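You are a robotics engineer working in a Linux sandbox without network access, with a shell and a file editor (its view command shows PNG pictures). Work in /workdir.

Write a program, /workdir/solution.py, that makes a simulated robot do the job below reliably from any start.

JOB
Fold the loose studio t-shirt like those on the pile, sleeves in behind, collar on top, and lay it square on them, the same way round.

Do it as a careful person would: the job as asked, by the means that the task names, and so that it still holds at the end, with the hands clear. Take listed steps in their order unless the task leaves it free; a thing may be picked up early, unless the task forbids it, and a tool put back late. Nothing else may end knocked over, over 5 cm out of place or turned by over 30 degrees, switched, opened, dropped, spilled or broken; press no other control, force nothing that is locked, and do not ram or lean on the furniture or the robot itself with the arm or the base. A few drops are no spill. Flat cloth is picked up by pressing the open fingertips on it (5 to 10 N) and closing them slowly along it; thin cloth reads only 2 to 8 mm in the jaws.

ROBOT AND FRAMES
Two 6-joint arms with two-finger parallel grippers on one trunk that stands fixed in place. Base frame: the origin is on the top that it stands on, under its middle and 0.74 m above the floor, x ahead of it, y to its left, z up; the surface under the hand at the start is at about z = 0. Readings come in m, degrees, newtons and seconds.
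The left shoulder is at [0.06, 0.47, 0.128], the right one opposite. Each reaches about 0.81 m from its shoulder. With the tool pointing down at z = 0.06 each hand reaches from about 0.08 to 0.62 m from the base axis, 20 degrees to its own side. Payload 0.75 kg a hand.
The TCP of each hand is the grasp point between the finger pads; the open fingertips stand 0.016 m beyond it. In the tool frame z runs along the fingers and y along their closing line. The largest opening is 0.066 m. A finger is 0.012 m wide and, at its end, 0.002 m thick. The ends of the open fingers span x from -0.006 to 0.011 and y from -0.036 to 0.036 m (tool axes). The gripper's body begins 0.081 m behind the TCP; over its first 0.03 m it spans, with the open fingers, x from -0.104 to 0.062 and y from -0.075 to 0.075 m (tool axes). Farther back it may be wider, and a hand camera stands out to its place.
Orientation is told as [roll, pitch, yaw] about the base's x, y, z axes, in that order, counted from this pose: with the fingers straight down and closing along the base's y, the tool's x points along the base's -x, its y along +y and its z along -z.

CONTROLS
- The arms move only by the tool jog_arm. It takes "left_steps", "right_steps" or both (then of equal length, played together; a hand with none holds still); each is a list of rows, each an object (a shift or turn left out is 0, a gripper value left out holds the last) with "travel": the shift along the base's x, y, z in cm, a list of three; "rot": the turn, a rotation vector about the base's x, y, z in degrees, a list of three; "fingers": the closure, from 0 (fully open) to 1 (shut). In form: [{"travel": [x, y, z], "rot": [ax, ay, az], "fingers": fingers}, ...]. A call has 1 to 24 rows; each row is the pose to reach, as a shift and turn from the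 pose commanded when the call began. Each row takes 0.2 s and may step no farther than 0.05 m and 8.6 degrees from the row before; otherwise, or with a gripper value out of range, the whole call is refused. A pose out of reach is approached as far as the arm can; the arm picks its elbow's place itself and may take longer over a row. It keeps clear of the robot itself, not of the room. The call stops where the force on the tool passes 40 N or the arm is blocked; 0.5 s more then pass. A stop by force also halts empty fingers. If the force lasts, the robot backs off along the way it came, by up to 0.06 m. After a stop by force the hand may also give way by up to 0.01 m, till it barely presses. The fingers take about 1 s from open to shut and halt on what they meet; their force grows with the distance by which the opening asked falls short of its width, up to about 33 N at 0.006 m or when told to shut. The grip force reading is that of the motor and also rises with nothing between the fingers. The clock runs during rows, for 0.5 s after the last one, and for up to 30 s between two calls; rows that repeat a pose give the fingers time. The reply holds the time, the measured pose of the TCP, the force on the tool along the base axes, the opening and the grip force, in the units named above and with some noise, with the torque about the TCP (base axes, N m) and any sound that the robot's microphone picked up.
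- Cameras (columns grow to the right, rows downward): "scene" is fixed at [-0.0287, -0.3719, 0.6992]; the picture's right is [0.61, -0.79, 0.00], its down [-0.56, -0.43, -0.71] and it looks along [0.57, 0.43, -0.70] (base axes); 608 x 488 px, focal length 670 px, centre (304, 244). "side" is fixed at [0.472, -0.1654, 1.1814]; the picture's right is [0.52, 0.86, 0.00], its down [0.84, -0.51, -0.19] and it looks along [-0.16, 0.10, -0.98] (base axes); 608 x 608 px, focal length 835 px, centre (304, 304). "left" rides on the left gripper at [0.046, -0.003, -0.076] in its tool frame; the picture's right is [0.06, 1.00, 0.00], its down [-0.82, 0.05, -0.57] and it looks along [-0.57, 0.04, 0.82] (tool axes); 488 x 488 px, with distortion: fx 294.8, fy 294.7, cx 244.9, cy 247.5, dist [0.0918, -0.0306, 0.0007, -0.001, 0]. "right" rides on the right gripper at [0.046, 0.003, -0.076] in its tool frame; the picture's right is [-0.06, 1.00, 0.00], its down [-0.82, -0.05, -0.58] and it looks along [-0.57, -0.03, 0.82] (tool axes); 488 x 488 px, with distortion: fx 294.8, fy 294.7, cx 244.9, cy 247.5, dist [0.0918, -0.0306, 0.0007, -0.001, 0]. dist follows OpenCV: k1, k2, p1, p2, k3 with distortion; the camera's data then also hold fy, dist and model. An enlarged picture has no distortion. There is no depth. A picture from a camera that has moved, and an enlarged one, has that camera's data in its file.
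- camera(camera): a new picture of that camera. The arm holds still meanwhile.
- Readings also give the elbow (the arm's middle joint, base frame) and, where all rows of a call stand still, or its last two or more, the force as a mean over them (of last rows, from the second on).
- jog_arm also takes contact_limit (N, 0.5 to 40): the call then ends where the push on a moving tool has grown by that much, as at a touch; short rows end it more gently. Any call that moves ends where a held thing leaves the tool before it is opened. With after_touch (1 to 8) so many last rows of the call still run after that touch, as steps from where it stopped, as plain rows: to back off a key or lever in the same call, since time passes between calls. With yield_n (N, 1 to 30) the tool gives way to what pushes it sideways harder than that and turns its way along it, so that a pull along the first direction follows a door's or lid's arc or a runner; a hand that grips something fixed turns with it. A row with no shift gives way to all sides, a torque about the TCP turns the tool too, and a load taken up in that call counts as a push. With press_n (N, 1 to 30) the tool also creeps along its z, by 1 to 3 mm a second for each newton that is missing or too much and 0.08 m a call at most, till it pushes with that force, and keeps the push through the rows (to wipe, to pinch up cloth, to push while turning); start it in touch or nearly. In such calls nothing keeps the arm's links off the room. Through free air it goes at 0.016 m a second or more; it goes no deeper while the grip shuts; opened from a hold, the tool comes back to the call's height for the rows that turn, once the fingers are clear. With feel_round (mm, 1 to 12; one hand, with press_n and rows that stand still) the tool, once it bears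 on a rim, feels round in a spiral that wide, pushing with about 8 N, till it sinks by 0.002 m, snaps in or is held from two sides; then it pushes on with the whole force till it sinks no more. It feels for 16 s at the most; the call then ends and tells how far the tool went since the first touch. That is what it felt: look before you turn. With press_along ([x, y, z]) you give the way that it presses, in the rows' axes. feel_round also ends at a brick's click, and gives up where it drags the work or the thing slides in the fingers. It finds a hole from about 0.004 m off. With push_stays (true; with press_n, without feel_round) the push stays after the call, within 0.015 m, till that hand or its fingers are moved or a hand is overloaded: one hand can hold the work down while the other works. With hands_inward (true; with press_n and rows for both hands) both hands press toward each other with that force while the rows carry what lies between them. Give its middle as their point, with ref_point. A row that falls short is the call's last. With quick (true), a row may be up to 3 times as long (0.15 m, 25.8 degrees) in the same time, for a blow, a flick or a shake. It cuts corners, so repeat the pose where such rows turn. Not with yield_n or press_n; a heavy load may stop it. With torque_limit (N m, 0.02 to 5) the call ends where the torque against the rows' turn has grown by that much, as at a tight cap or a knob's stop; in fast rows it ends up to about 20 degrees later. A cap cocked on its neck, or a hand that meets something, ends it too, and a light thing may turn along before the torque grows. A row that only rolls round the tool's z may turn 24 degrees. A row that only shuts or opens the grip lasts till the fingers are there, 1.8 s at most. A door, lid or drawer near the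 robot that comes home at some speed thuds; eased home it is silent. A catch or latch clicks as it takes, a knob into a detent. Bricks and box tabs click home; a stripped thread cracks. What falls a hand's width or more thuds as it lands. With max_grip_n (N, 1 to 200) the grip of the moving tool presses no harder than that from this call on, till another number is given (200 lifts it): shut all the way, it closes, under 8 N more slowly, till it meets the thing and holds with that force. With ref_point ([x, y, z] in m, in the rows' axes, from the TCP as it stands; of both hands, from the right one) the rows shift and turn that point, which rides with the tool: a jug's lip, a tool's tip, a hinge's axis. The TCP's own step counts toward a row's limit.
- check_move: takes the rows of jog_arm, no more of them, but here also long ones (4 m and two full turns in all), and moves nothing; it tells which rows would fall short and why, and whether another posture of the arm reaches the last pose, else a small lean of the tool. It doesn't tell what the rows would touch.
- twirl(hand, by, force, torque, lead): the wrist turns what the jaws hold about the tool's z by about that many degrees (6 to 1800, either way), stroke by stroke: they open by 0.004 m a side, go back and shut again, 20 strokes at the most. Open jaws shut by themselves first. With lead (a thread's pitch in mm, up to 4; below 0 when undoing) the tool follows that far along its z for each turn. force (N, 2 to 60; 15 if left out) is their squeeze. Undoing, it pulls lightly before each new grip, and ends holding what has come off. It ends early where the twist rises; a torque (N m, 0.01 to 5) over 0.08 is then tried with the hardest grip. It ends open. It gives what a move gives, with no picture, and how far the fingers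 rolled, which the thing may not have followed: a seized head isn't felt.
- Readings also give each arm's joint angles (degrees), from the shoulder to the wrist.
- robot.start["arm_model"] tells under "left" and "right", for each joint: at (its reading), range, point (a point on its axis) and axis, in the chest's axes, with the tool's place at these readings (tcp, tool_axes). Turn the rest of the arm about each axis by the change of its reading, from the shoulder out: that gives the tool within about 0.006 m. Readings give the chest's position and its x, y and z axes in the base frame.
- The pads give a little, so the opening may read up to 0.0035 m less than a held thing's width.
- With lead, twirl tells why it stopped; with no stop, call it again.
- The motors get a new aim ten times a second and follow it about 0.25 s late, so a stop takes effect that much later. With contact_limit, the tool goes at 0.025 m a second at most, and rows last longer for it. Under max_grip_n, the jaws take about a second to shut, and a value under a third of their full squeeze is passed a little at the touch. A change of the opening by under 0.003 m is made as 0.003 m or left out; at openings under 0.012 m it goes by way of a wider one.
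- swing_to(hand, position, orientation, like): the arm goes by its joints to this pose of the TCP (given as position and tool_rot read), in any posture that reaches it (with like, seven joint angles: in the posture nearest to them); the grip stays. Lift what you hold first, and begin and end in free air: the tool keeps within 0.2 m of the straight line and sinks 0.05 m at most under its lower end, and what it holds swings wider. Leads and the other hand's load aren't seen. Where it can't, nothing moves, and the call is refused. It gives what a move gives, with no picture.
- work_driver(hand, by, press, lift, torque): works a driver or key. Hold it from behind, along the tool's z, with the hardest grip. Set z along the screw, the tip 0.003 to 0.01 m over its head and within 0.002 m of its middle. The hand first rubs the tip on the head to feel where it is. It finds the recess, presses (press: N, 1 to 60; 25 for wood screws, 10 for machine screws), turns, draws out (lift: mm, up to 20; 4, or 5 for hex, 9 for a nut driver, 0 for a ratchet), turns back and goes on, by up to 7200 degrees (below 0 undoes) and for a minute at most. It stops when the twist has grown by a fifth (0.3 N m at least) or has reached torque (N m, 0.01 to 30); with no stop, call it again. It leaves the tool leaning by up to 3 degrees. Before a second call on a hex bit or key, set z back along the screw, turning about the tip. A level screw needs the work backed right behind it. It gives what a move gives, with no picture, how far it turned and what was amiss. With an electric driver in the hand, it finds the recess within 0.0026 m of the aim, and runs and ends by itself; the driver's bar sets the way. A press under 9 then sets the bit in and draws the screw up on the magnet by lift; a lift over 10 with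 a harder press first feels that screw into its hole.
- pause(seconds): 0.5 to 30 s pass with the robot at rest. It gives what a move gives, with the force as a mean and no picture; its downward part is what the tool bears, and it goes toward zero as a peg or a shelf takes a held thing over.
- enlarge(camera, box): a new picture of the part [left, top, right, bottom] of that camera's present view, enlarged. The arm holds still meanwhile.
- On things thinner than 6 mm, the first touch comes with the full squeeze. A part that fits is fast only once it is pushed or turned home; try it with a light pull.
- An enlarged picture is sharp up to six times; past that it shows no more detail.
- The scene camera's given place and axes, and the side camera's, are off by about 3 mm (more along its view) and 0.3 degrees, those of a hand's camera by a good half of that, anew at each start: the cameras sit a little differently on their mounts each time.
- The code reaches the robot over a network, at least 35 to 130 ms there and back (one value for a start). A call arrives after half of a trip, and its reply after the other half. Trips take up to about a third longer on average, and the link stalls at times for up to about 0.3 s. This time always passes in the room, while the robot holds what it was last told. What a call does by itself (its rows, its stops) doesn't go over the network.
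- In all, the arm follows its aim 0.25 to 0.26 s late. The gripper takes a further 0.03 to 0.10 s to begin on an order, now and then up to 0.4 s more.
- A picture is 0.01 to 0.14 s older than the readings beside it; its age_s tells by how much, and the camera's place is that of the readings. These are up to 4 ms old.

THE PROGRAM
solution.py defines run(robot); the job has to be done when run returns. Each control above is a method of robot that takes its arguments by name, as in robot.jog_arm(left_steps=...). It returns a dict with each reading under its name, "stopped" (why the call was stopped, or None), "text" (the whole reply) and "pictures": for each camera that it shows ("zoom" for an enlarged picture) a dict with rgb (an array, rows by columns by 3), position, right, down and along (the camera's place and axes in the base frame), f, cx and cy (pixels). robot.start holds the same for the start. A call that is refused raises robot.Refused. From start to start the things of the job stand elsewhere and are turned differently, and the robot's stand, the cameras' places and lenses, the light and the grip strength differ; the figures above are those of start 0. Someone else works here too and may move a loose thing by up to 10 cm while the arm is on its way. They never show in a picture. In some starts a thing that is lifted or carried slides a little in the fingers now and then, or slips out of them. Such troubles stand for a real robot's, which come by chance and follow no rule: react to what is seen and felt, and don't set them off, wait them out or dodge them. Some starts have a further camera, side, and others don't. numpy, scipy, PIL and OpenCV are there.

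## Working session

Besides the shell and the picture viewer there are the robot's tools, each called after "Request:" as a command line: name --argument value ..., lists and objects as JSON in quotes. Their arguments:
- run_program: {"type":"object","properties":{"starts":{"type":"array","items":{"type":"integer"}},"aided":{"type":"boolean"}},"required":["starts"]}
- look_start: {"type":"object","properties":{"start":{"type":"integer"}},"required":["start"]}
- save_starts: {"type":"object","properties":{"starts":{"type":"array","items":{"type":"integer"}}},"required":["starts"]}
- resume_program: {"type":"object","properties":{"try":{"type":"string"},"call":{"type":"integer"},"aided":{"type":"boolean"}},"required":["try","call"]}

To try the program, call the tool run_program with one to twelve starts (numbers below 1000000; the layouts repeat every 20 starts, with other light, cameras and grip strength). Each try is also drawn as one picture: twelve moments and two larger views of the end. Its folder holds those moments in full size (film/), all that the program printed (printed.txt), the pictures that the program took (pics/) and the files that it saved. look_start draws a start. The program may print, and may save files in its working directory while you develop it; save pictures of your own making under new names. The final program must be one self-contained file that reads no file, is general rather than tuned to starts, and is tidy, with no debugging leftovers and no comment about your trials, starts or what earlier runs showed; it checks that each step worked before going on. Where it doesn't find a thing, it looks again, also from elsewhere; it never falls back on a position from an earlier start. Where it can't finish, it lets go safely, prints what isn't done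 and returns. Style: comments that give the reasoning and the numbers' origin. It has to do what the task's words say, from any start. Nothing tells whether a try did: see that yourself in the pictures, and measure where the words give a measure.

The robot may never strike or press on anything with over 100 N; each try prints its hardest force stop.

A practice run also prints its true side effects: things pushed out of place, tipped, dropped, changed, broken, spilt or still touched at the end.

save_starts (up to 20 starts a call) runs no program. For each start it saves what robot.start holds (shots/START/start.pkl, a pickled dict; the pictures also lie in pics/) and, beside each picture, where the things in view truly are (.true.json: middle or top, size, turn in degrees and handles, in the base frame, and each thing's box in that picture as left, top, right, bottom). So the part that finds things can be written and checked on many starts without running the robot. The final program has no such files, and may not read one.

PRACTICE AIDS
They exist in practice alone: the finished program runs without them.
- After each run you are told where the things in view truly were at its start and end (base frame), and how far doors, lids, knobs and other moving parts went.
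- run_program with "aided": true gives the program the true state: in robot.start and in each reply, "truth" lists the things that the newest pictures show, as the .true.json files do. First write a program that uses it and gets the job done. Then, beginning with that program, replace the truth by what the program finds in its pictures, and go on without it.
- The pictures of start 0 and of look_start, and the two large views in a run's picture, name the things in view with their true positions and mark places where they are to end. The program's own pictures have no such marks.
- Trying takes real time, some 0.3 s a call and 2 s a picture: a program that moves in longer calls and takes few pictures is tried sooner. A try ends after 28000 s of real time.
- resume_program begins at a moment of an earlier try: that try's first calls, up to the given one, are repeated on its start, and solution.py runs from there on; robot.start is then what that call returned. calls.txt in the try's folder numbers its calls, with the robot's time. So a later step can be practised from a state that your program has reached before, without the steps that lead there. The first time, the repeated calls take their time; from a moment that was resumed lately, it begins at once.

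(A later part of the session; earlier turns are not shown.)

```bash
cd /workdir; ls; ls dev; cat dev/m0.py; cat dev/dbg.py; cat dev/mk.sh
```

```text
__pycache__
dev
ov.py
ov2.py
ov3.py
pics
runs
shots
solution.py
start0
view
common.py
dbg.py
e1.py
e10.py
e2.py
e3.py
e4.py
e5.py
e6.py
e7.py
e8.py
e9.py
fit.py
fit2.py
grid.py
lib0.py
lib1.py
lib2.py
lib3.py
lib4.py
lib5.py
m0.py
mk.sh
mont.py
t1.py
top.py
tops.py
import numpy as np
import cv2
from scipy import ndimage, optimize
from scipy.spatial.transform import Rotation

HANDS = ('left', 'right')
SIDE = {'left': 1, 'right': -1}
UP = np.array([0.0, 0.0, 1.0])

# ---------------------------------------------------------------- geometry


def unit(a):
    return a / np.linalg.norm(a)


def axes(heading):
    """Level unit vectors along a heading (degrees from base x) and to its left."""
    c, s = np.cos(np.radians(heading)), np.sin(np.radians(heading))
    return np.array([c, s, 0.0]), np.array([-s, c, 0.0])


def heading_of(a):
    return np.degrees(np.arctan2(a[1], a[0]))


def turn(vector):
    """Rotation matrix of a rotation vector in degrees."""
    return cv2.Rodrigues(np.radians(np.asarray(vector, float)))[0]


def turn_between(a, b):
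    """Rotation vector (degrees, base axes) that takes orientation a to b."""
    return Rotation.from_matrix(b @ a.T).as_rotvec(degrees=True)


FINGERS_DOWN = np.diag([-1.0, 1.0, -1.0])


def tool(heading, lean=0.0):
    """Tool that closes across the heading, its fingers leaning along it."""
    return turn(-lean * axes(heading)[1]) @ turn(heading * UP) @ FINGERS_DOWN


# -------------------------------------------------------------------- arms

TIP = 0.016        # fingertips beyond the TCP
OPEN = 0.066       # widest opening


class Arm:
    """Kinematics of one arm, and where its soft joints come to rest."""

    # Measured on this type of arm: a joint trails its command by so many degrees in the direction of
    # travel (friction), and sags by so many degrees for each metre of the levers named in trail().
    FRICTION = np.array([0.14, 1.07, 0.32, 0.2, 0.1, 0.0])
    SAG = (-5.2, 6.6, -1.2, 4.3)

    def __init__(self, model, chest):
        self.joints = [j for j, a in enumerate(model['axis']) if np.any(a)]
        self.zero = np.array(model['at'])[self.joints]
        self.axis = [unit(np.array(model['axis'][j])) for j in self.joints]
        self.point = np.array(model['point'])[self.joints] + chest
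        self.tcp = np.array(model['tcp']) + chest
        self.axes = np.array(model['tool_axes']).T
        self.shoulder, elbow, wrist = self.point[[1, 2, 4]]
        self.upper, self.fore, self.hand = (
            np.linalg.norm(d) for d in (elbow - self.shoulder, wrist - elbow, self.tcp - wrist))

    def chain(self, q):
        """TCP, tool axes and the joints' points and axes at joint angles q."""
        rot, shift, points, dirs = np.eye(3), np.zeros(3), [], []
        for axis, point, angle in zip(self.axis, self.point, q - self.zero):
            points.append(rot @ point + shift)
            dirs.append(rot @ axis)
            step = turn(axis * angle)
            shift, rot = rot @ (point - step @ point) + shift, rot @ step
        return rot @ self.tcp + shift, rot @ self.axes, np.array(points), np.array(dirs)

    def follow(self, q, tcp, rot):
        """Joint angles for a pose near that of q (damped Newton steps)."""
        for _ in range(3):
            p, r, points, dirs = self.chain(q)
            jac = np.hstack([np.cross(dirs, p - points), dirs]).T
            miss = np.r_[tcp - p, np.radians(turn_between(r, rot))]
            q = q + np.degrees(np.linalg.solve(jac.T @ jac + 1e-4 * np.eye(6), jac.T @ miss))
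        return q

    def trail(self, q, drift):
        """Command minus resting place of the TCP; drift is each joint's last direction (-1 to 1)."""
        p, _, points, dirs = self.chain(q)

        def lever(joint, load):
            return np.cross(load - points[joint], UP) @ dirs[joint]
        angles = self.FRICTION * drift
        angles[1] += self.SAG[0] * lever(1, points[2]) + self.SAG[1] * lever(1, points[4])
        angles[2] += self.SAG[2] * lever(2, points[4])
        angles[4] += self.SAG[3] * lever(4, p)
        return np.radians(angles) @ np.cross(dirs, p - points)

    def slack(self, tip, rot):
        """How far (about m) a fingertip pose lies inside the comfortable reach; below 0 it is outside."""
        wrist = tip - (TIP + self.hand) * rot[:, 2] - self.shoulder
        dist, out = np.linalg.norm(wrist), np.hypot(*wrist[:2])
        spare = self.upper + self.fore - 0.026 - dist      # keep the elbow off its stretched pose
        if spare < -0.02 or dist < 0.1:
            return min(spare, dist - 0.2)
        rise = np.arctan2(wrist[2], out) + np.arccos(
            (self.upper ** 2 + dist ** 2 - self.fore ** 2) / (2 * self.upper * dist))
        elbow = self.upper * np.r_[np.cos(rise) * wrist[:2] / out, np.sin(rise)]
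        bend = np.degrees(np.arccos(np.clip(unit(wrist - elbow) @ rot[:, 2], -1, 1)))
        # The wrist bends to 126 degrees and the upper arm sinks to about 10 above level.
        return min(spare, (115 - bend) * 0.003, (np.degrees(rise) - 13) * 0.005, out - 0.12)

    def eased(self, tip, rot):
        """rot, leaned away from the shoulder as little as the reach needs."""
        across = axes(heading_of(tip - self.shoulder))[1]
        tries = [turn(-lean * across) @ rot for lean in range(0, 71, 2)]
        slacks = [self.slack(tip, r) for r in tries]
        return next((r for r, s in zip(tries, slacks) if s >= 0), tries[int(np.argmax(slacks))])


class Hands:
    """Moves the fingertips through given poses, making up for the joints' softness."""

    def __init__(self, robot):
        self.robot, self.reading = robot, robot.start
        chest = np.array(robot.start['chest position'])
        self.arm = {h: Arm(robot.start['arm_model'][h], chest) for h in HANDS}
        self.sent = {h: (self.tcp(h), self.rot(h)) for h in HANDS}      # the commanded pose
        self.drift = {h: np.zeros(6) for h in HANDS}
        self.offset = {}                                                # what trail() leaves unexplained
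        for h in HANDS:
            self.learn(h)

    def tcp(self, hand):
        return np.array(self.reading[hand + '_position'], float)

    def rot(self, hand):
        return Rotation.from_euler('xyz', self.reading[hand + '_tool_rot'], degrees=True).as_matrix() @ FINGERS_DOWN

    def tip(self, hand):
        return self.tcp(hand) + TIP * self.rot(hand)[:, 2]

    def width(self, hand):
        return self.reading[hand + '_grip_width']

    def angles(self, hand):
        return np.array(self.reading[hand + '_joint angles'], float)[self.arm[hand].joints]

    def learn(self, hand):
        trail = self.arm[hand].trail(self.angles(hand), self.drift[hand])
        self.offset[hand] = self.sent[hand][0] - self.tcp(hand) - trail

    def send(self, rows, **options):
        """rows: {hand: [(tcp, rot, opening or None), ...]}. True if they all ran."""
        for first in range(0, len(next(iter(rows.values()))), 24):
            steps = {}
            for h, path in rows.items():
                p0, r0 = self.sent[h]
                steps[h + '_steps'] = [
                    {'travel': ((p - p0) * 100).tolist(), 'rot': turn_between(r0, r).tolist(),
                     **({} if gap is None else {'fingers': float(np.clip(1 - gap / OPEN, 0, 1))})}
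                    for p, r, gap in path[first:first + 24]]
            self.reading = self.robot.jog_arm(**steps, **options)
            log_call(self, rows, options)
            if self.reading['stopped'] or 'out of reach' in self.reading['text']:
                for h in rows:
                    self.sent[h] = (self.tcp(h), self.rot(h))
                    self.offset[h] = np.zeros(3)
                return False
            for h, path in rows.items():
                self.sent[h] = path[first:first + 24][-1][:2]
        return True

    def move(self, *ways, step=0.03, gap=None, free=True):
        """Go through ways, each {hand: (fingertip, rot)}, in rows of about step (m).

        free says that the hands end in free air, so that their miss can be learned from.
        """
        hands = list(ways[0])
        now = {h: (self.tcp(h), self.sent[h][1]) for h in hands}
        q = {h: self.arm[h].follow(self.angles(h), *now[h]) for h in hands}
        last = {h: self.sent[h] for h in hands}
        rows = {h: [] for h in hands}
        for way in ways:
            goal = {}
            for h, (tip, rot) in way.items():
                rot = self.arm[h].eased(tip, rot)
                goal[h] = (tip - TIP * rot[:, 2], rot)
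            for poses in between(now, goal, step):
                aim = {}
                for h, (p, r) in poses.items():
                    before, q[h] = q[h], self.arm[h].follow(q[h], p, r)
                    self.drift[h] = np.clip(self.drift[h] + (q[h] - before) / 0.3, -1, 1)
                    aim[h] = (p + self.arm[h].trail(q[h], self.drift[h]) + self.offset[h], r)
                for row in between(last, aim, 0.049):
                    for h in hands:
                        rows[h].append((*row[h], gap))
                last = aim
            now = goal
        done = self.send(rows)
        log_move(self, goal)
        if done and free:
            for h in hands:
                self.learn(h)
        return done

    def fingers(self, hands, *gaps, **options):
        return self.send({h: [(*self.sent[h], gap) for gap in gaps] for h in hands}, **options)

    def pinch(self, grips, gap, force=7):
        """Press the open fingertips on the cloth at grips and close them along it. Gives the widths held."""
        self.move(*[{h: (p + z * UP, r) for h, (p, r) in grips.items()} for z in (0.075, 0.04)], step=0.04, gap=gap)
        self.move({h: (p + 0.012 * UP, r) for h, (p, r) in grips.items()}, free=False)
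        press = dict(press_n=force, press_along=[0, 0, -1])
        self.fingers(grips, *[gap] * 5, **press)
        self.fingers(grips, *np.arange(gap - 0.012, 0.012, -0.012), 0, **press)
        self.fingers(grips, 0)
        for h in grips:
            self.learn(h)
        return {h: self.width(h) for h in grips}


def between(start, goal, step):
    """Even steps from start to goal ({hand: (position, rot)}), none over step (m) or 8.3 degrees."""
    spins = {h: turn_between(start[h][1], goal[h][1]) for h in goal}
    count = max(max(np.linalg.norm(goal[h][0] - start[h][0]) / step, np.linalg.norm(spins[h]) / 8.3) for h in goal)
    count = max(1, int(np.ceil(count)))
    for k in np.arange(1, count + 1) / count:
        yield {h: (start[h][0] + k * (goal[h][0] - start[h][0]), turn(k * spins[h]) @ start[h][1]) for h in goal}

import pickle
np.set_printoptions(precision=4, suppress=True, linewidth=200)
LOG = open('log.txt', 'w')
def log(*a): print(*a, file=LOG, flush=True)
def say(*a): print(*a); log(*a)
def log_call(b, rows, options):
    n = [l for l in b.reading['text'].split('\n') if not l.startswith(('left_', 'right_', 'chest', 'clock', 'left joints', 'right joints'))]
    if b.reading['stopped'] or (n and not options): log('NOTE', b.reading['stopped'], n)
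def log_move(b, goal):
    log('t=%.1f' % b.reading['clock'], *[f"{h} {np.round(b.tip(h) * 1000)} err={np.round((b.tcp(h) - goal[h][0]) * 1000)} w={b.width(h)}" for h in goal])
def shirt_truth(rep): return [t for t in rep['truth'] if 'own_corners' in t][0]
def pile_truth(rep): return sorted([t for t in rep['truth'] if 'size' in t], key=lambda t: t['centre'][2])
CENTRES = [[0.431, -0.164], [0.427, -0.1], [0.302, -0.11], [0.431, -0.099], [0.379, -0.144], [0.42, -0.084], [0.32, -0.099], [0.412, -0.194], [0.369, -0.095], [0.426, -0.149], [0.42, -0.146], [0.427, -0.15], [0.37, -0.194], [0.398, -0.153], [0.392, -0.082], [0.349, -0.095], [0.35, -0.132], [0.423, -0.089], [0.457, -0.147], [0.433, -0.141]]
def layout(T): return int(np.argmin(np.linalg.norm(np.array(CENTRES) - T['centre'][:2], axis=1)))
def xy(q): return np.array([q[0], q[1], 0.])
def overhead(b, h, c, z=0.29, back=0.135):
    yaw = heading_of(c - b.arm[h].shoulder)
    b.move({h: (xy(c) - back * axes(yaw)[0] + z * UP, tool(yaw, 12))}, step=0.045, gap=OPEN)
    return b.robot.camera(camera=h)
def rep(r, C, th, tag):
    T = shirt_truth(r); u, v = axes(th)
    f = lambda q: '(%d %d)' % tuple(np.round(1000 * np.array([(np.array(q) - C) @ u, (np.array(q) - C) @ v])))
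    log(tag, 'top', T['top_z'], 'mid', T['centre'][2], 'box', *map(f, T['corners']), 'own', *map(f, T['own_corners']), 'neck', f(T['neck']))
    return T
#!/bin/bash
cd /workdir/dev; cat "$@" > /workdir/solution.py; python3 -m py_compile /workdir/solution.py && echo built; date
```

```bash
cd /workdir/dev; cat lib5.py; cat e10.py; cat e5.py; cat lib2.py; cat lib1.py
```

```text
DATA = []
class Bot3(Bot2):
    def rows(s, path, **kw):
        before = {h: (s.cp[h], s.cR[h], s.last[h + '_joint angles']) for h in path}
        ok = super().rows(path, **kw)
        for h in path:
            DATA.append(dict(h=h, before=before[h], path=path[h], kw=kw, ok=ok, notes=notes(s), q=s.last[h + '_joint angles'], p=s.pos(h), R=s.rot(h), F=s.last[h + '_contact_force']))
        pickle.dump((s.r.start['arm_model'], DATA), open('data.pkl', 'wb'))
        return ok
def sides2(b, o, yaw, C, th, vline, hrev, pics=False):
    u, v = dirs(yaw); UA = {'left': 0.016, 'right': 0.358}
    G = {h: pinch_pose(h, (o + UA[h] * u + vline * v)[:2], yaw) for h in H}
    b.pinch(G, 0.05); say('g1', *[b.last[h + '_grip_width'] for h in H])
    def at(C, th, lat, z):
        u, v = dirs(th)
        return {h: tip(h, C + (UA[h] - 0.195 + 0.003 * (1 if h == 'right' else -1)) * u + lat * v + (z + 0.002) * UP, rv([0, 0, th - yaw]) @ G[h][1]) for h in H}
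    C0 = o + 0.195 * u
    b.go([at(C0 + (C - C0) * k, yaw + (th - yaw) * k, vline + 0.01 * k, z) for k, z in [(0, 0.045), (0.3, 0.14), (0.6, 0.22), (0.85, 0.29), (1, 0.335)]], 0.04, tag='hang')
    d = 0.145 - hrev
    b.go([at(C, th, 0.05, 0.295), at(C, th, -0.03, 0.215)], tag='pre')
    b.go([at(C, th, -0.075, 0.17)], tag='pre2')
    b.go([at(C, th, -0.10 - d, hrev)], tag='rev')
    if pics: b.pic('left')
    b.go([at(C, th, -0.07 - d, hrev - 0.004)], tag='m0')
    if pics: b.pic('left')
    b.go([at(C, th, -0.035 - 1.3 * d, hrev - 0.026)], tag='m1')
    b.go([at(C, th, -0.005 - 1.5 * d, hrev - 0.045)], tag='m2')
    if pics: b.pic('left')
    b.go([at(C, th, 0.025 - 1.7 * d, 0.07)], tag='m3')
    b.go([at(C, th, 0.05 - 2 * d, 0.04)], tag='m4')
    if pics: b.pic('left')
    b.go([at(C, th, 0.065 - 2 * d, 0.014)], tag='down', learn=False)
    b.fingers([closure(0.03)])
    b.go([at(C, th, 0.075 - 2 * d, 0.045), at(C, th, 0.08 - 2 * d, 0.11)], 0.03)
def run(robot):
    b = Bot3(robot)
    T = shirt_truth(robot.start); k = layout(T)
    inset, lay = {1: (0.02, 'n'), 19: (0.027, 'n'), 13: (0.034, 'n'), 11: (0.02, 'q'), 16: (0.027, 'q'), 8: (0.034, 'q'),
           15: (0.02, 'n'), 17: (0.027, 'n'), 2: (0.034, 'n'), 4: (0.02, 'q'), 6: (0.027, 'q'), 12: (0.034, 'q')}[k]
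    say('%d%s' % (inset * 1000, lay))
    o, yaw = shirt_frame(T)
    C = np.array([0.32, -0.09, 0]); th = 0; u, v = dirs(th)
    sides2(b, o, yaw, C, th, 0.084, 0.145, pics=k in (1, 16, 2))
    T = view(b, C, th, 'strip')
    N = xy(T['neck'])
    c = np.array(T['corners']); c[:, 2] = 0; c = c[np.argsort(c @ u)]; hem = c[:2].mean(0)
    u = unit(N - hem); th = np.degrees(np.arctan2(u[1], u[0])); u, v = dirs(th)
    D = np.array([0.36, -0.05, 0]); half = 0.086
    b.go([dict(right=(np.array([0.3, -0.3, 0.2]), tool(60), 0))], 0.045)
    M = N - 0.192 * u
    at = cross_grip(b, M, th, half - inset, 42, 0.06, z=0.006, force=8)
    say('half grip', *[b.last[h + '_grip_width'] for h in H])
    b.go([at(M, th, 0, 0.06)], tag='lift')
    th = 0
    b.go([at(D, th, 0.04, 0.15), at(D, th, 0.10, 0.235)], tag='hang'); b.pic('scene')
    if lay == 'q':
        P = [at(D, th, *x) for x in [(0.01, 0.205), (-0.07, 0.145), (-0.115, 0.08), (-0.125, 0.045)]]
        b.rows({h: [(w[h][0] + b.bias[h], w[h][1], None) for w in P] for h in H}, quick=True)
    else:
        b.go([at(D, th, *x) for x in [(0.01, 0.20), (-0.065, 0.145), (-0.11, 0.085), (-0.125, 0.045)]], 0.049, tag='down', learn=False)
    print('laid', *[b.pos(h) for h in H])
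    let_go(b, 0.03); T = view(b, D - [0.05, 0.02, 0], th, 'packet'); say('mid z', T['centre'][2])
    overhead(b, 'right', D - [0.03, 0.04, 0], 0.15)
def run(robot):
    b = Bot(robot); b.move(right=([0.25,-0.05,0.2],tool(75,10,75),0))
    th = -16; u, v = dirs(th)
    E = np.array([0.328, 0.146, 0])
    h = 'left'
    R = tool(th, 0, 0)
    G = {h: (E - 0.02 * v + 0.006 * UP - 0.016 * R[:, 2], R)}
    pinch(b, G, 0.066)
    b.pic(h)
    P = np.array([0.308, 0.332, 0]); u2, v2 = dirs(-21)
    R2 = tool(-21, 30, -111)
    b.move(step=0.03, left=[(G[h][0] + 0.05 * UP + 0.02 * v, R2, None), (P - 0.12 * v2 + 0.12 * UP, R2, None)]); b.show('lift')
    b.pic('side'); b.pic('right')
    b.move(step=0.03, left=[(P + 0.11 * UP, R2, None)]); b.show('mid')
    b.pic('side'); b.pic('right')
    b.move(step=0.03, left=[(P + 0.06 * v2 + 0.1 * UP, R2, None), (P + 0.08 * v2 + 0.075 * UP, R2, None)]); b.show('end')
    b.pic('right')
    b.fingers([0.5] * 3, hands=[h])
    b.move(left=[(b.cp[h] + 0.03 * v2 + 0.04 * UP, None, None), (P + 0.22 * UP + 0.03 * u2, tool(-21, -30, -21), 0)])
    b.pic('left')
    print(shirt_truth(b.picreply))
    b.pic('right')
class Bot2(Bot):
    def __init__(s, robot):
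        super().__init__(robot); s.bias = {h: np.zeros(3) for h in H}
    def go(s, L, step=0.03, learn=True, tag=None):
        """L: list of {hand:(p,R,f)}; targets are where the readings should end up"""
        hs = list(L[0])
        ok = s.move(step=step, **{h: [(w[h][0] + s.bias[h], w[h][1], w[h][2]) for w in L] for h in hs})
        n = notes(s)
        if n: print(n)
        if tag: print(f"[{tag}] t={s.last['clock']}", *[f"{h} p={s.pos(h)} err={np.round((s.pos(h)-L[-1][h][0])*1000)} w={s.last[h+'_grip_width']}" for h in hs])
        if learn and ok and not n:
            for h in hs: s.bias[h] = s.cp[h] - s.pos(h)
        return ok
    def pinch(s, G, w=0.05, force=7, pics=False):
        f = closure(w); hs = list(G)
        s.go([{h: (p + 0.07 * UP, ease(h, p + 0.07 * UP, R), f) for h, (p, R) in G.items()}, {h: (p + 0.035 * UP, R, f) for h, (p, R) in G.items()}], 0.04)
        s.go([{h: (p + 0.012 * UP, R, f) for h, (p, R) in G.items()}], tag='near')
        if pics:
            for h in hs: s.pic(h)
        s.fingers([f] * 5, hands=hs, press_n=force, press_along=[0, 0, -1])
        ws = [x for x in (0.054, 0.042, 0.03, 0.018) if x < w - 0.006]
        ok = s.fingers([closure(x) for x in ws] + [1], hands=hs, press_n=force, press_along=[0, 0, -1])
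        if not ok: s.fingers([1], hands=hs)
        print(f"[pinched] t={s.last['clock']}", *[f"{h} err={np.round((s.pos(h)-G[h][0])*1000)} w={s.last[h+'_grip_width']} gf={s.last[h+'_grasp_force']}" for h in hs])
        if pics:
            for h in hs: s.pic(h)
        for h in hs: s.bias[h] = s.cp[h] - s.pos(h) + [0, 0, 0.01]
        return {h: s.pos(h) for h in hs}
def report(b, C, th, tag):
    u, v = dirs(th); T = shirt_truth(b.picreply)
    f = lambda q: '(%d %d %d)' % tuple(np.round(1000 * np.array([(np.array(q) - C) @ u, (np.array(q) - C) @ v, q[2]])))
    print(tag, 'top', T['top_z'], 'open', T['lies_open'], 'corners', *map(f, T['corners']), 'own', *map(f, T['own_corners']), 'neck', f(T['neck']))
    return T
def side_folds(b, T, C, th, hrev=0.195, pics=False):
    c = np.array(T['own_corners']); c[:, 2] = 0
    o = (c[0] + c[1]) / 2; v = unit(c[0] - c[1] + c[3] - c[2]); yaw = np.degrees(np.arctan2(-v[0], v[1])); u, v = dirs(yaw)
    UA = {'left': 0.016, 'right': 0.358}
    G = {h: pinch_pose(h, (o + UA[h] * u + 0.09 * v)[:2], yaw) for h in H}
    got = b.pinch(G, 0.05)
    dz = {h: got[h][2] - G[h][0][2] for h in H}
    def at(C, th, lat, z, f=None, stretch=0.003):
        u, v = dirs(th); out = {}
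        for h in H:
            R = rv([0, 0, th - yaw]) @ G[h][1]
            p = C + (UA[h] - 0.195 + stretch * (1 if h == 'right' else -1)) * u + lat * v + (z + dz[h]) * UP - 0.016 * (R[:, 2] * [1, 1, 0])
            out[h] = (p, ease(h, p, R), f)
        return out
    C0 = o + 0.195 * u
    b.go([at(C0 + (C - C0) * k, yaw + (th - yaw) * k, 0.09 - 0.05 * k, z) for k, z in [(0, 0.06), (0.3, 0.15), (0.6, 0.23), (0.85, 0.29), (1, 0.335)]], 0.04, tag='hang')
    b.go([at(C, th, 0.0, 0.30), at(C, th, -0.07, hrev + 0.025)], tag='pre')
    b.go([at(C, th, -0.095, hrev)], tag='rev')
    b.go([at(C, th, -0.045, 0.155), at(C, th, 0.0, 0.11), at(C, th, 0.04, 0.065)], tag='mid')
    b.go([at(C, th, 0.072, 0.028)], tag='down', learn=False)
    b.fingers([closure(0.025)])
    b.go([at(C, th, 0.082, 0.06), at(C, th, 0.082, 0.12)], 0.04)
def park(b):
    b.go([dict(left=(np.array([0.25, 0.25, 0.25]), tool(-60), 0), right=(np.array([0.3, -0.35, 0.25]), tool(30), 0))], 0.045)
SG = {'left': 1, 'right': -1}
def cross_grip(b, M, th, half, lean, w, z=0.005, force=7, pics=False):
    u, v = dirs(th); G = {}
    for h in H:
        R = tool(th - 90 * SG[h], lean, th - 90 * SG[h])
        G[h] = (M + SG[h] * half * v + z * UP - 0.016 * R[:, 2], R)
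        print(h, 'margin %.3f' % margin(h, *G[h]))
    b.pinch(G, w, force, pics)
    def at(D, th2, lon, z, f=None):
        u, v = dirs(th2); out = {}
        for h in H:
            R = rv([0, 0, th2 - th]) @ G[h][1]
            p = D + lon * u + SG[h] * (half + 0.003) * v + z * UP - 0.016 * (R[:, 2] * [1, 1, 0])
            out[h] = (p, ease(h, p, R), f)
        return out
    return at
def let_go(b, w=0.03, extra=np.zeros(3)):
    b.fingers([closure(w)])
    b.go([{h: (b.pos(h) - 0.03 * b.cR[h][:, 2] + 0.02 * UP + extra, b.cR[h], None) for h in H}, {h: (b.pos(h) - 0.08 * b.cR[h][:, 2] + 0.06 * UP + extra, b.cR[h], None) for h in H}], 0.04)
CENTRES = [[0.431, -0.164], [0.427, -0.1], [0.302, -0.11], [0.431, -0.099], [0.379, -0.144], [0.42, -0.084], [0.32, -0.099], [0.412, -0.194], [0.369, -0.095], [0.426, -0.149], [0.42, -0.146], [0.427, -0.15], [0.37, -0.194], [0.398, -0.153], [0.392, -0.082], [0.349, -0.095], [0.35, -0.132], [0.423, -0.089], [0.457, -0.147], [0.433, -0.141]]
def layout(T): return int(np.argmin(np.linalg.norm(np.array(CENTRES) - T['centre'][:2], axis=1)))
SH = {'left': np.array([0.06, 0.47, 0.128]), 'right': np.array([0.06, -0.47, 0.128])}
L1, L2, L3 = 0.3058, 0.300, 0.1997
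def unit(v): return v / np.linalg.norm(v)
def margin(h, p, R):
    """>0 if comfortably reachable (m)"""
    W = p - L3 * R[:, 2] - SH[h]
    d = np.linalg.norm(W); r = np.hypot(*W[:2])
    if d > L1 + L2 - 1e-4: return 0.58 - d
    if d < 0.1: return d - 0.2
    el = np.arctan2(W[2], r)
    a1 = el + np.arccos((L1**2 + d*d - L2**2) / (2*L1*d))
    e = np.r_[np.cos(a1) * W[:2] / r, np.sin(a1)] * L1
    f = unit(W - e)
    pitch = np.degrees(np.arccos(np.clip(f @ R[:, 2], -1, 1)))
    return min(0.58 - d, (115 - pitch) * 0.003, (np.degrees(a1) - 13) * 0.005, r - 0.12)
def ease(h, p, R):
    """lean the tool away from its shoulder as little as reach needs"""
    d = p - SH[h]; ax = unit(np.array([d[1], -d[0], 0]))
    best = None
    for a in range(0, 91, 2):
        Q = rv(a * ax) @ R; m = margin(h, p, Q)
        if m >= 0: return Q
        if best is None or m > best[0]: best = (m, Q)
    print('no reach', h, p, best[0]); return best[1]
def pinch_pose(h, xy, yaw, z=0.002, leans=range(-44, 45, 4), dys=range(-60, 61, 5), prefer=0):
    best = None
    for dy in dys:
        for lean in leans:
            R = tool(yaw + dy, lean, yaw + dy)
            p = np.r_[xy, z] - 0.016 * R[:, 2]
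            m = min(margin(h, p, R), margin(h, p + [0, 0, 0.03], R))
            c = abs(dy) * 2 + abs(lean - prefer) + max(0, -m) * 1e4
            if best is None or c < best[0]: best = (c, p, R, dy, lean, m)
    print('pinch', h, xy, 'dyaw %d lean %d margin %.3f' % best[3:])
    return best[1], best[2]
def closure(w): return float(np.clip(1 - w / 0.066, 0, 1))
def notes(b): return [l for l in b.last['text'].split('\n') if not l.startswith(('left_','right_','chest','clock','left joints','right joints'))]
def settle(b, tg, n=1, z=True):
    for _ in range(n):
        mv = {}
        for h, p in tg.items():
            e = p - b.pos(h)
            if not z: e[2] = 0
            mv[h] = (b.cp[h] + e, None, None)
        b.move(**mv)
def pinch(b, G, w=0.05, force=7, nrows=6):
    """G: hand -> (p,R) at contact"""
    f = closure(w); up = np.array([0, 0, 1.])
    b.move(**{h: [(p + 0.06 * up, ease(h, p + 0.06 * up, R), f), (p + 0.018 * up, R, f)] for h, (p, R) in G.items()}); b.show('near'); print(notes(b))
    settle(b, {h: p + 0.012 * up for h, (p, R) in G.items()}); b.show('settled')
    for h in G: b.pic(h)
    b.fingers([f] * 6, hands=list(G), press_n=force, press_along=[0, 0, -1]); b.show('press'); print(notes(b))
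    ok = b.fingers(list(np.linspace(f, 1, nrows + 1)[1:]) + [1], hands=list(G), press_n=force, press_along=[0, 0, -1]); print(notes(b))
    if not ok: b.fingers([1, 1], hands=list(G))
    b.show('closed')
def shirt_truth(rep):
    return [t for t in rep['truth'] if 'own_corners' in t][0]
def pile_truth(rep):
    return sorted([t for t in rep['truth'] if 'size' in t], key=lambda t: t['centre'][2])
def dirs(deg):
    t = np.radians(deg); return np.array([np.cos(t), np.sin(t), 0]), np.array([-np.sin(t), np.cos(t), 0])
UP = np.array([0, 0, 1.])
```

View /workdir/start0/pics/000_side.png

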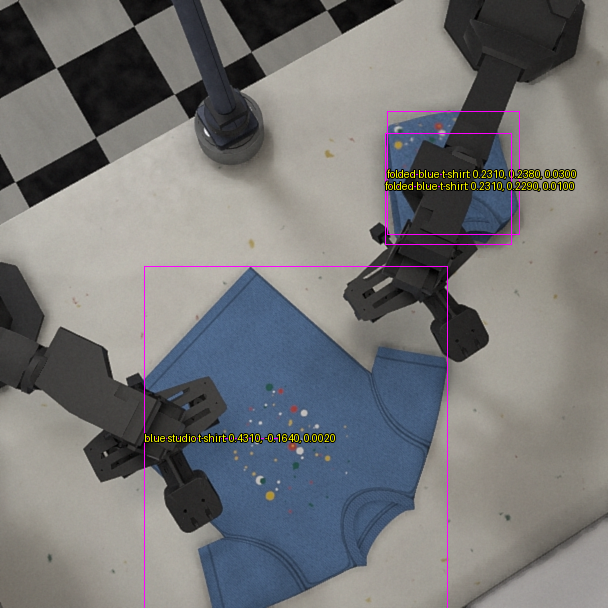

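```bash
cd /workdir; cat dev/common.py dev/tops.py dev/grid.py; cat dev/lib4.py; ls runs; ls runs/011*/ | head -30; cat shots/0/pics/*side.true.json 2>/dev/null | head -100; ls shots/0 shots/0/pics
```

```text
import pickle,json,cv2,numpy as np,glob,os
np.set_printoptions(precision=4, suppress=True, linewidth=200)
def load(i):
    s=pickle.load(open(f'/workdir/shots/{i}/start.pkl','rb'))
    sh=None;piles={}
    for c in s['pictures']:
        for t in json.load(open(f'/workdir/shots/{i}/pics/000_{c}.true.json'))['things']:
            if 'own_corners' in t: sh=t
            elif 'size' in t: piles[t['centre'][2]]=t
    return s,sh,[piles[k] for k in sorted(piles)]
def loadpic(f):
    p=json.load(open(f[:-4]+'.json'))
    p={k:(np.array(v) if isinstance(v,list) else v) for k,v in p.items()}
    p['rgb']=cv2.imread(f)[:,:,::-1].copy(); return p
def frame(sh):
    c=np.array(sh['own_corners'])[:,:2]; n=np.array(sh['neck'][:2])
    o=(c[0]+c[1])/2; d=(c[0]-c[1])+(c[3]-c[2]); v=d/np.linalg.norm(d); u=np.array([v[1],-v[0]])
    return o,u,v
def project(p,X):
    R=np.array([p['right'],p['down'],p['along']]); Y=(X-p['position'])@R.T
    x,y=Y[...,0]/Y[...,2],Y[...,1]/Y[...,2]
    if 'dist' in p:
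        k1,k2,p1,p2,k3=p['dist']; r2=np.minimum(x*x+y*y,2.2); g=1+k1*r2+k2*r2*r2+k3*r2**3
        x,y=x*g+2*p1*x*y+p2*(r2+2*x*x),y*g+p1*(r2+2*y*y)+2*p2*x*y
    out=np.stack([x*p['f']+p['cx'],y*p.get('fy',p['f'])+p['cy']],-1)
    out[Y[...,2]<=0.01]=-1000
    return out
def ortho(p,o,u,v,ur,vr,res=0.001,z=0.002):
    a=np.arange(ur[1],ur[0],-res); b=np.arange(vr[1],vr[0],-res)
    A,B=np.meshgrid(a,b,indexing='ij')
    X=np.concatenate([o+A[...,None]*u+B[...,None]*v,np.full(A.shape+(1,),z)],-1)
    m=project(p,X).astype(np.float32)-0.5
    return cv2.remap(p['rgb'],m[...,0],m[...,1],cv2.INTER_CUBIC)
# tops.py RUN cam k cx cy yaw half cols starts : ortho views of k-th picture
from common import *
import sys
pre,cam,k=sys.argv[1],sys.argv[2],int(sys.argv[3]); cx,cy,yaw,half=[float(x) for x in sys.argv[4:8]]; cols=int(sys.argv[8])
ims=[]
for s in sys.argv[9].split(','):
    fs=[f for f in sorted(glob.glob(f'/workdir/runs/{pre}_start{s}/pics/*_{cam}.png')) if not os.path.basename(f).startswith('000')]
    p=loadpic(fs[k]); t=np.radians(yaw); u=np.array([np.cos(t),np.sin(t)]); v=np.array([-u[1],u[0]])
    res=0.001; n=int(round(2*half/res))
    im=ortho(p,np.array([cx,cy]),u,v,(-half,half),(-half,half),res,0.02)[:n,:n,::-1].copy()
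    var=open(f'/workdir/runs/{pre}_start{s}/printed.txt').readline().strip()
    cv2.putText(im,s+' '+var[-8:],(4,16),0,0.5,(0,0,255),1); ims.append(im)
while len(ims)%cols: ims.append(ims[0]*0)
cv2.imwrite('/workdir/view/m.png',np.vstack([np.hstack(ims[i:i+cols]) for i in range(0,len(ims),cols)]))
# grid.py runprefix size cols gain pattern-index specs: cam:k (k-th picture of that camera after the start; negative from the end)
import sys,glob,cv2,numpy as np,os
pre=sys.argv[1]; size=int(sys.argv[2]); starts=sys.argv[3].split(','); specs=sys.argv[4:]
rows=[]
for s in starts:
    run=f'/workdir/runs/{pre}_start{s}'; row=[]
    for sp in specs:
        cam,k=sp.split(':'); fs=[f for f in sorted(glob.glob(f'{run}/pics/*_{cam}.png')) if not os.path.basename(f).startswith('000')]
        c=np.zeros((size,size,3),np.uint8)
        try:
            im=cv2.imread(fs[int(k)]); h,w=im.shape[:2]; q=size/max(h,w)
            im=cv2.resize(im,(int(w*q),int(h*q)),interpolation=cv2.INTER_AREA); im=np.clip(im*1.3,0,255).astype(np.uint8); c[:im.shape[0],:im.shape[1]]=im
            cv2.putText(c,s+' '+os.path.basename(fs[int(k)])[:-4],(4,14),0,0.45,(0,0,255),1)
        except IndexError: pass
        row.append(c)
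    rows.append(np.hstack(row))
cv2.imwrite('/workdir/view/m.png',np.vstack(rows))
def xy(q): return np.array([q[0], q[1], 0.])
def look(b, tag, c=None):
    b.go([dict(left=(np.array([0.25, 0.25, 0.25]), tool(-60), 0))], 0.045)
    overhead(b, 'right', c)
    T = shirt_truth(b.picreply)
    f = lambda q: '(%d %d)' % tuple(np.round(1000 * np.array(q[:2])))
    print(tag, 'top', T['top_z'], 'box', *map(f, T['corners']), 'own', *map(f, T['own_corners']), 'neck', f(T['neck']))
    return T
def tip(h, p, R, f=None):
    Q = ease(h, p - 0.016 * R[:, 2], R); return (p - 0.016 * Q[:, 2], Q, f)
def face_down(b, o, yaw, C, th, vline):
    """C: where the middle of the grip line ends"""
    u, v = dirs(yaw); UA = {'left': 0.016, 'right': 0.358}
    G = {h: pinch_pose(h, (o + UA[h] * u + vline * v)[:2], yaw) for h in H}
    b.pinch(G, 0.05); say('g1', *[b.last[h + '_grip_width'] for h in H])
    def at(C, th, lat, z):
        u, v = dirs(th)
        return {h: tip(h, C + (UA[h] - 0.195 + 0.003 * (1 if h == 'right' else -1)) * u + lat * v + z * UP, rv([0, 0, th - yaw]) @ G[h][1]) for h in H}
    C0 = o + 0.195 * u + vline * v; C1 = C + 0.27 * dirs(th)[1]
    b.go([at(C0 + (C1 - C0) * k, yaw + (th - yaw) * k, 0, z) for k, z in [(0, 0.045), (0.3, 0.14), (0.6, 0.22), (0.85, 0.28), (1, 0.32)]], 0.04, tag='hang')
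    b.go([at(C, th, 0.2, 0.27), at(C, th, 0.13, 0.19)], tag='a')
    b.go([at(C, th, 0.06, 0.11), at(C, th, 0.025, 0.06)], tag='b')
    b.go([at(C, th, 0, 0.018)], tag='down', learn=False)
    b.fingers([closure(0.03)])
    b.go([at(C, th, -0.012, 0.04), at(C, th, -0.012, 0.11)], 0.04)
def flap2(b, T, vline):
    c = [xy(q) for q in T['own_corners']]; N = xy(T['neck'])
    hem, sl = c[1], c[2]
    a = np.arctan2(*(N - hem)[1::-1]) + np.arctan2(0.1505, 0.385); th = np.degrees(a); u, v = dirs(th)
    o = hem - 0.1505 * v
    P = {'left': hem + 0.018 * u - 0.022 * v, 'right': sl - 0.012 * u - 0.03 * v}
    G = {h: pinch_pose(h, P[h][:2], th) for h in H}
    b.pinch(G, 0.036); say('g2', *[b.last[h + '_grip_width'] for h in H])
    r = {h: (P[h] - o) @ v - vline for h in H}
    def at(a, low=0.012):
        out = {}
        for h in H:
            rr = r[h] - 0.018 * a / 180
            out[h] = tip(h, P[h] + (rr * np.cos(np.radians(a)) - r[h]) * v + (0.75 * rr * np.sin(np.radians(a)) + low) * UP, G[h][1])
        return out
    b.go([at(20), at(45)], tag='up')
    b.go([at(70), at(95), at(120)], tag='over')
    b.go([at(145, 0.018), at(180, 0.018)], tag='down', learn=False)
    b.fingers([closure(0.03)])
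    b.go([{h: (b.pos(h) + 0.08 * UP - 0.012 * v, ease(h, b.pos(h) + 0.08 * UP, b.cR[h]), None) for h in H}], 0.03)
    return o, th
002_start4
003_start4
004_start2
004_start9
005_start2
006_start2
007_start1
007_start11
007_start13
007_start15
007_start16
007_start17
007_start19
007_start8
008_start1
008_start11
008_start12
008_start13
008_start15
008_start16
008_start17
008_start19
008_start2
008_start4
008_start6
008_start8
009_start1
009_start11
009_start12
009_start13
009_start15
009_start16
009_start17
009_start19
009_start2
009_start4
009_start6
009_start8
010_start1
010_start13
010_start15
010_start17
010_start19
010_start2
010_start4
010_start8
011_start1
011_start11
011_start12
011_start13
011_start15
011_start16
011_start17
011_start19
011_start2
011_start4
011_start6
011_start8
runs/011_start1/:
calls.txt
data.pkl
film
film.png
log.txt
pics
printed.txt
solution.py

runs/011_start11/:
calls.txt
data.pkl
film
film.png
log.txt
pics
printed.txt
solution.py

runs/011_start12/:
calls.txt
data.pkl
film
film.png
log.txt
pics
printed.txt
solution.py

{"time_s": 0.0, "things": [{"name": "blue studio t-shirt", "centre": [0.431, -0.164, 0.002], "corners": [[0.462, 0.086, 0.003], [0.192, -0.079, 0.002], [0.279, -0.367, 0.002], [0.595, -0.355, 0.003]], "top_z": 0.009, "own_corners": [[0.192, -0.079, 0.002], [0.279, -0.367, 0.002], [0.595, -0.355, 0.003], [0.462, 0.086, 0.003]], "lies_open": 1.0, "neck": [0.604, -0.112, 0.002], "box": [144, 266, 447, 608]}, {"name": "folded blue t-shirt", "centre": [0.231, 0.238, 0.03], "size": [0.18, 0.199, 0.02], "yaw": -111.0, "tilt": 0, "foot_top_z": [0.02, 0.041], "box": [387, 111, 519, 234]}, {"name": "folded blue t-shirt", "centre": [0.231, 0.229, 0.01], "size": [0.18, 0.199, 0.02], "yaw": -114.0, "tilt": 0, "foot_top_z": [-0.002, 0.022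], "box": [385, 133, 511, 244]}]}shots/0:
pics
start.pkl

shots/0/pics:
000_left.json
000_left.png
000_left.true.json
000_right.json
000_right.png
000_right.true.json
000_scene.json
000_scene.png
000_scene.true.json
000_side.json
000_side.png
000_side.true.json
```

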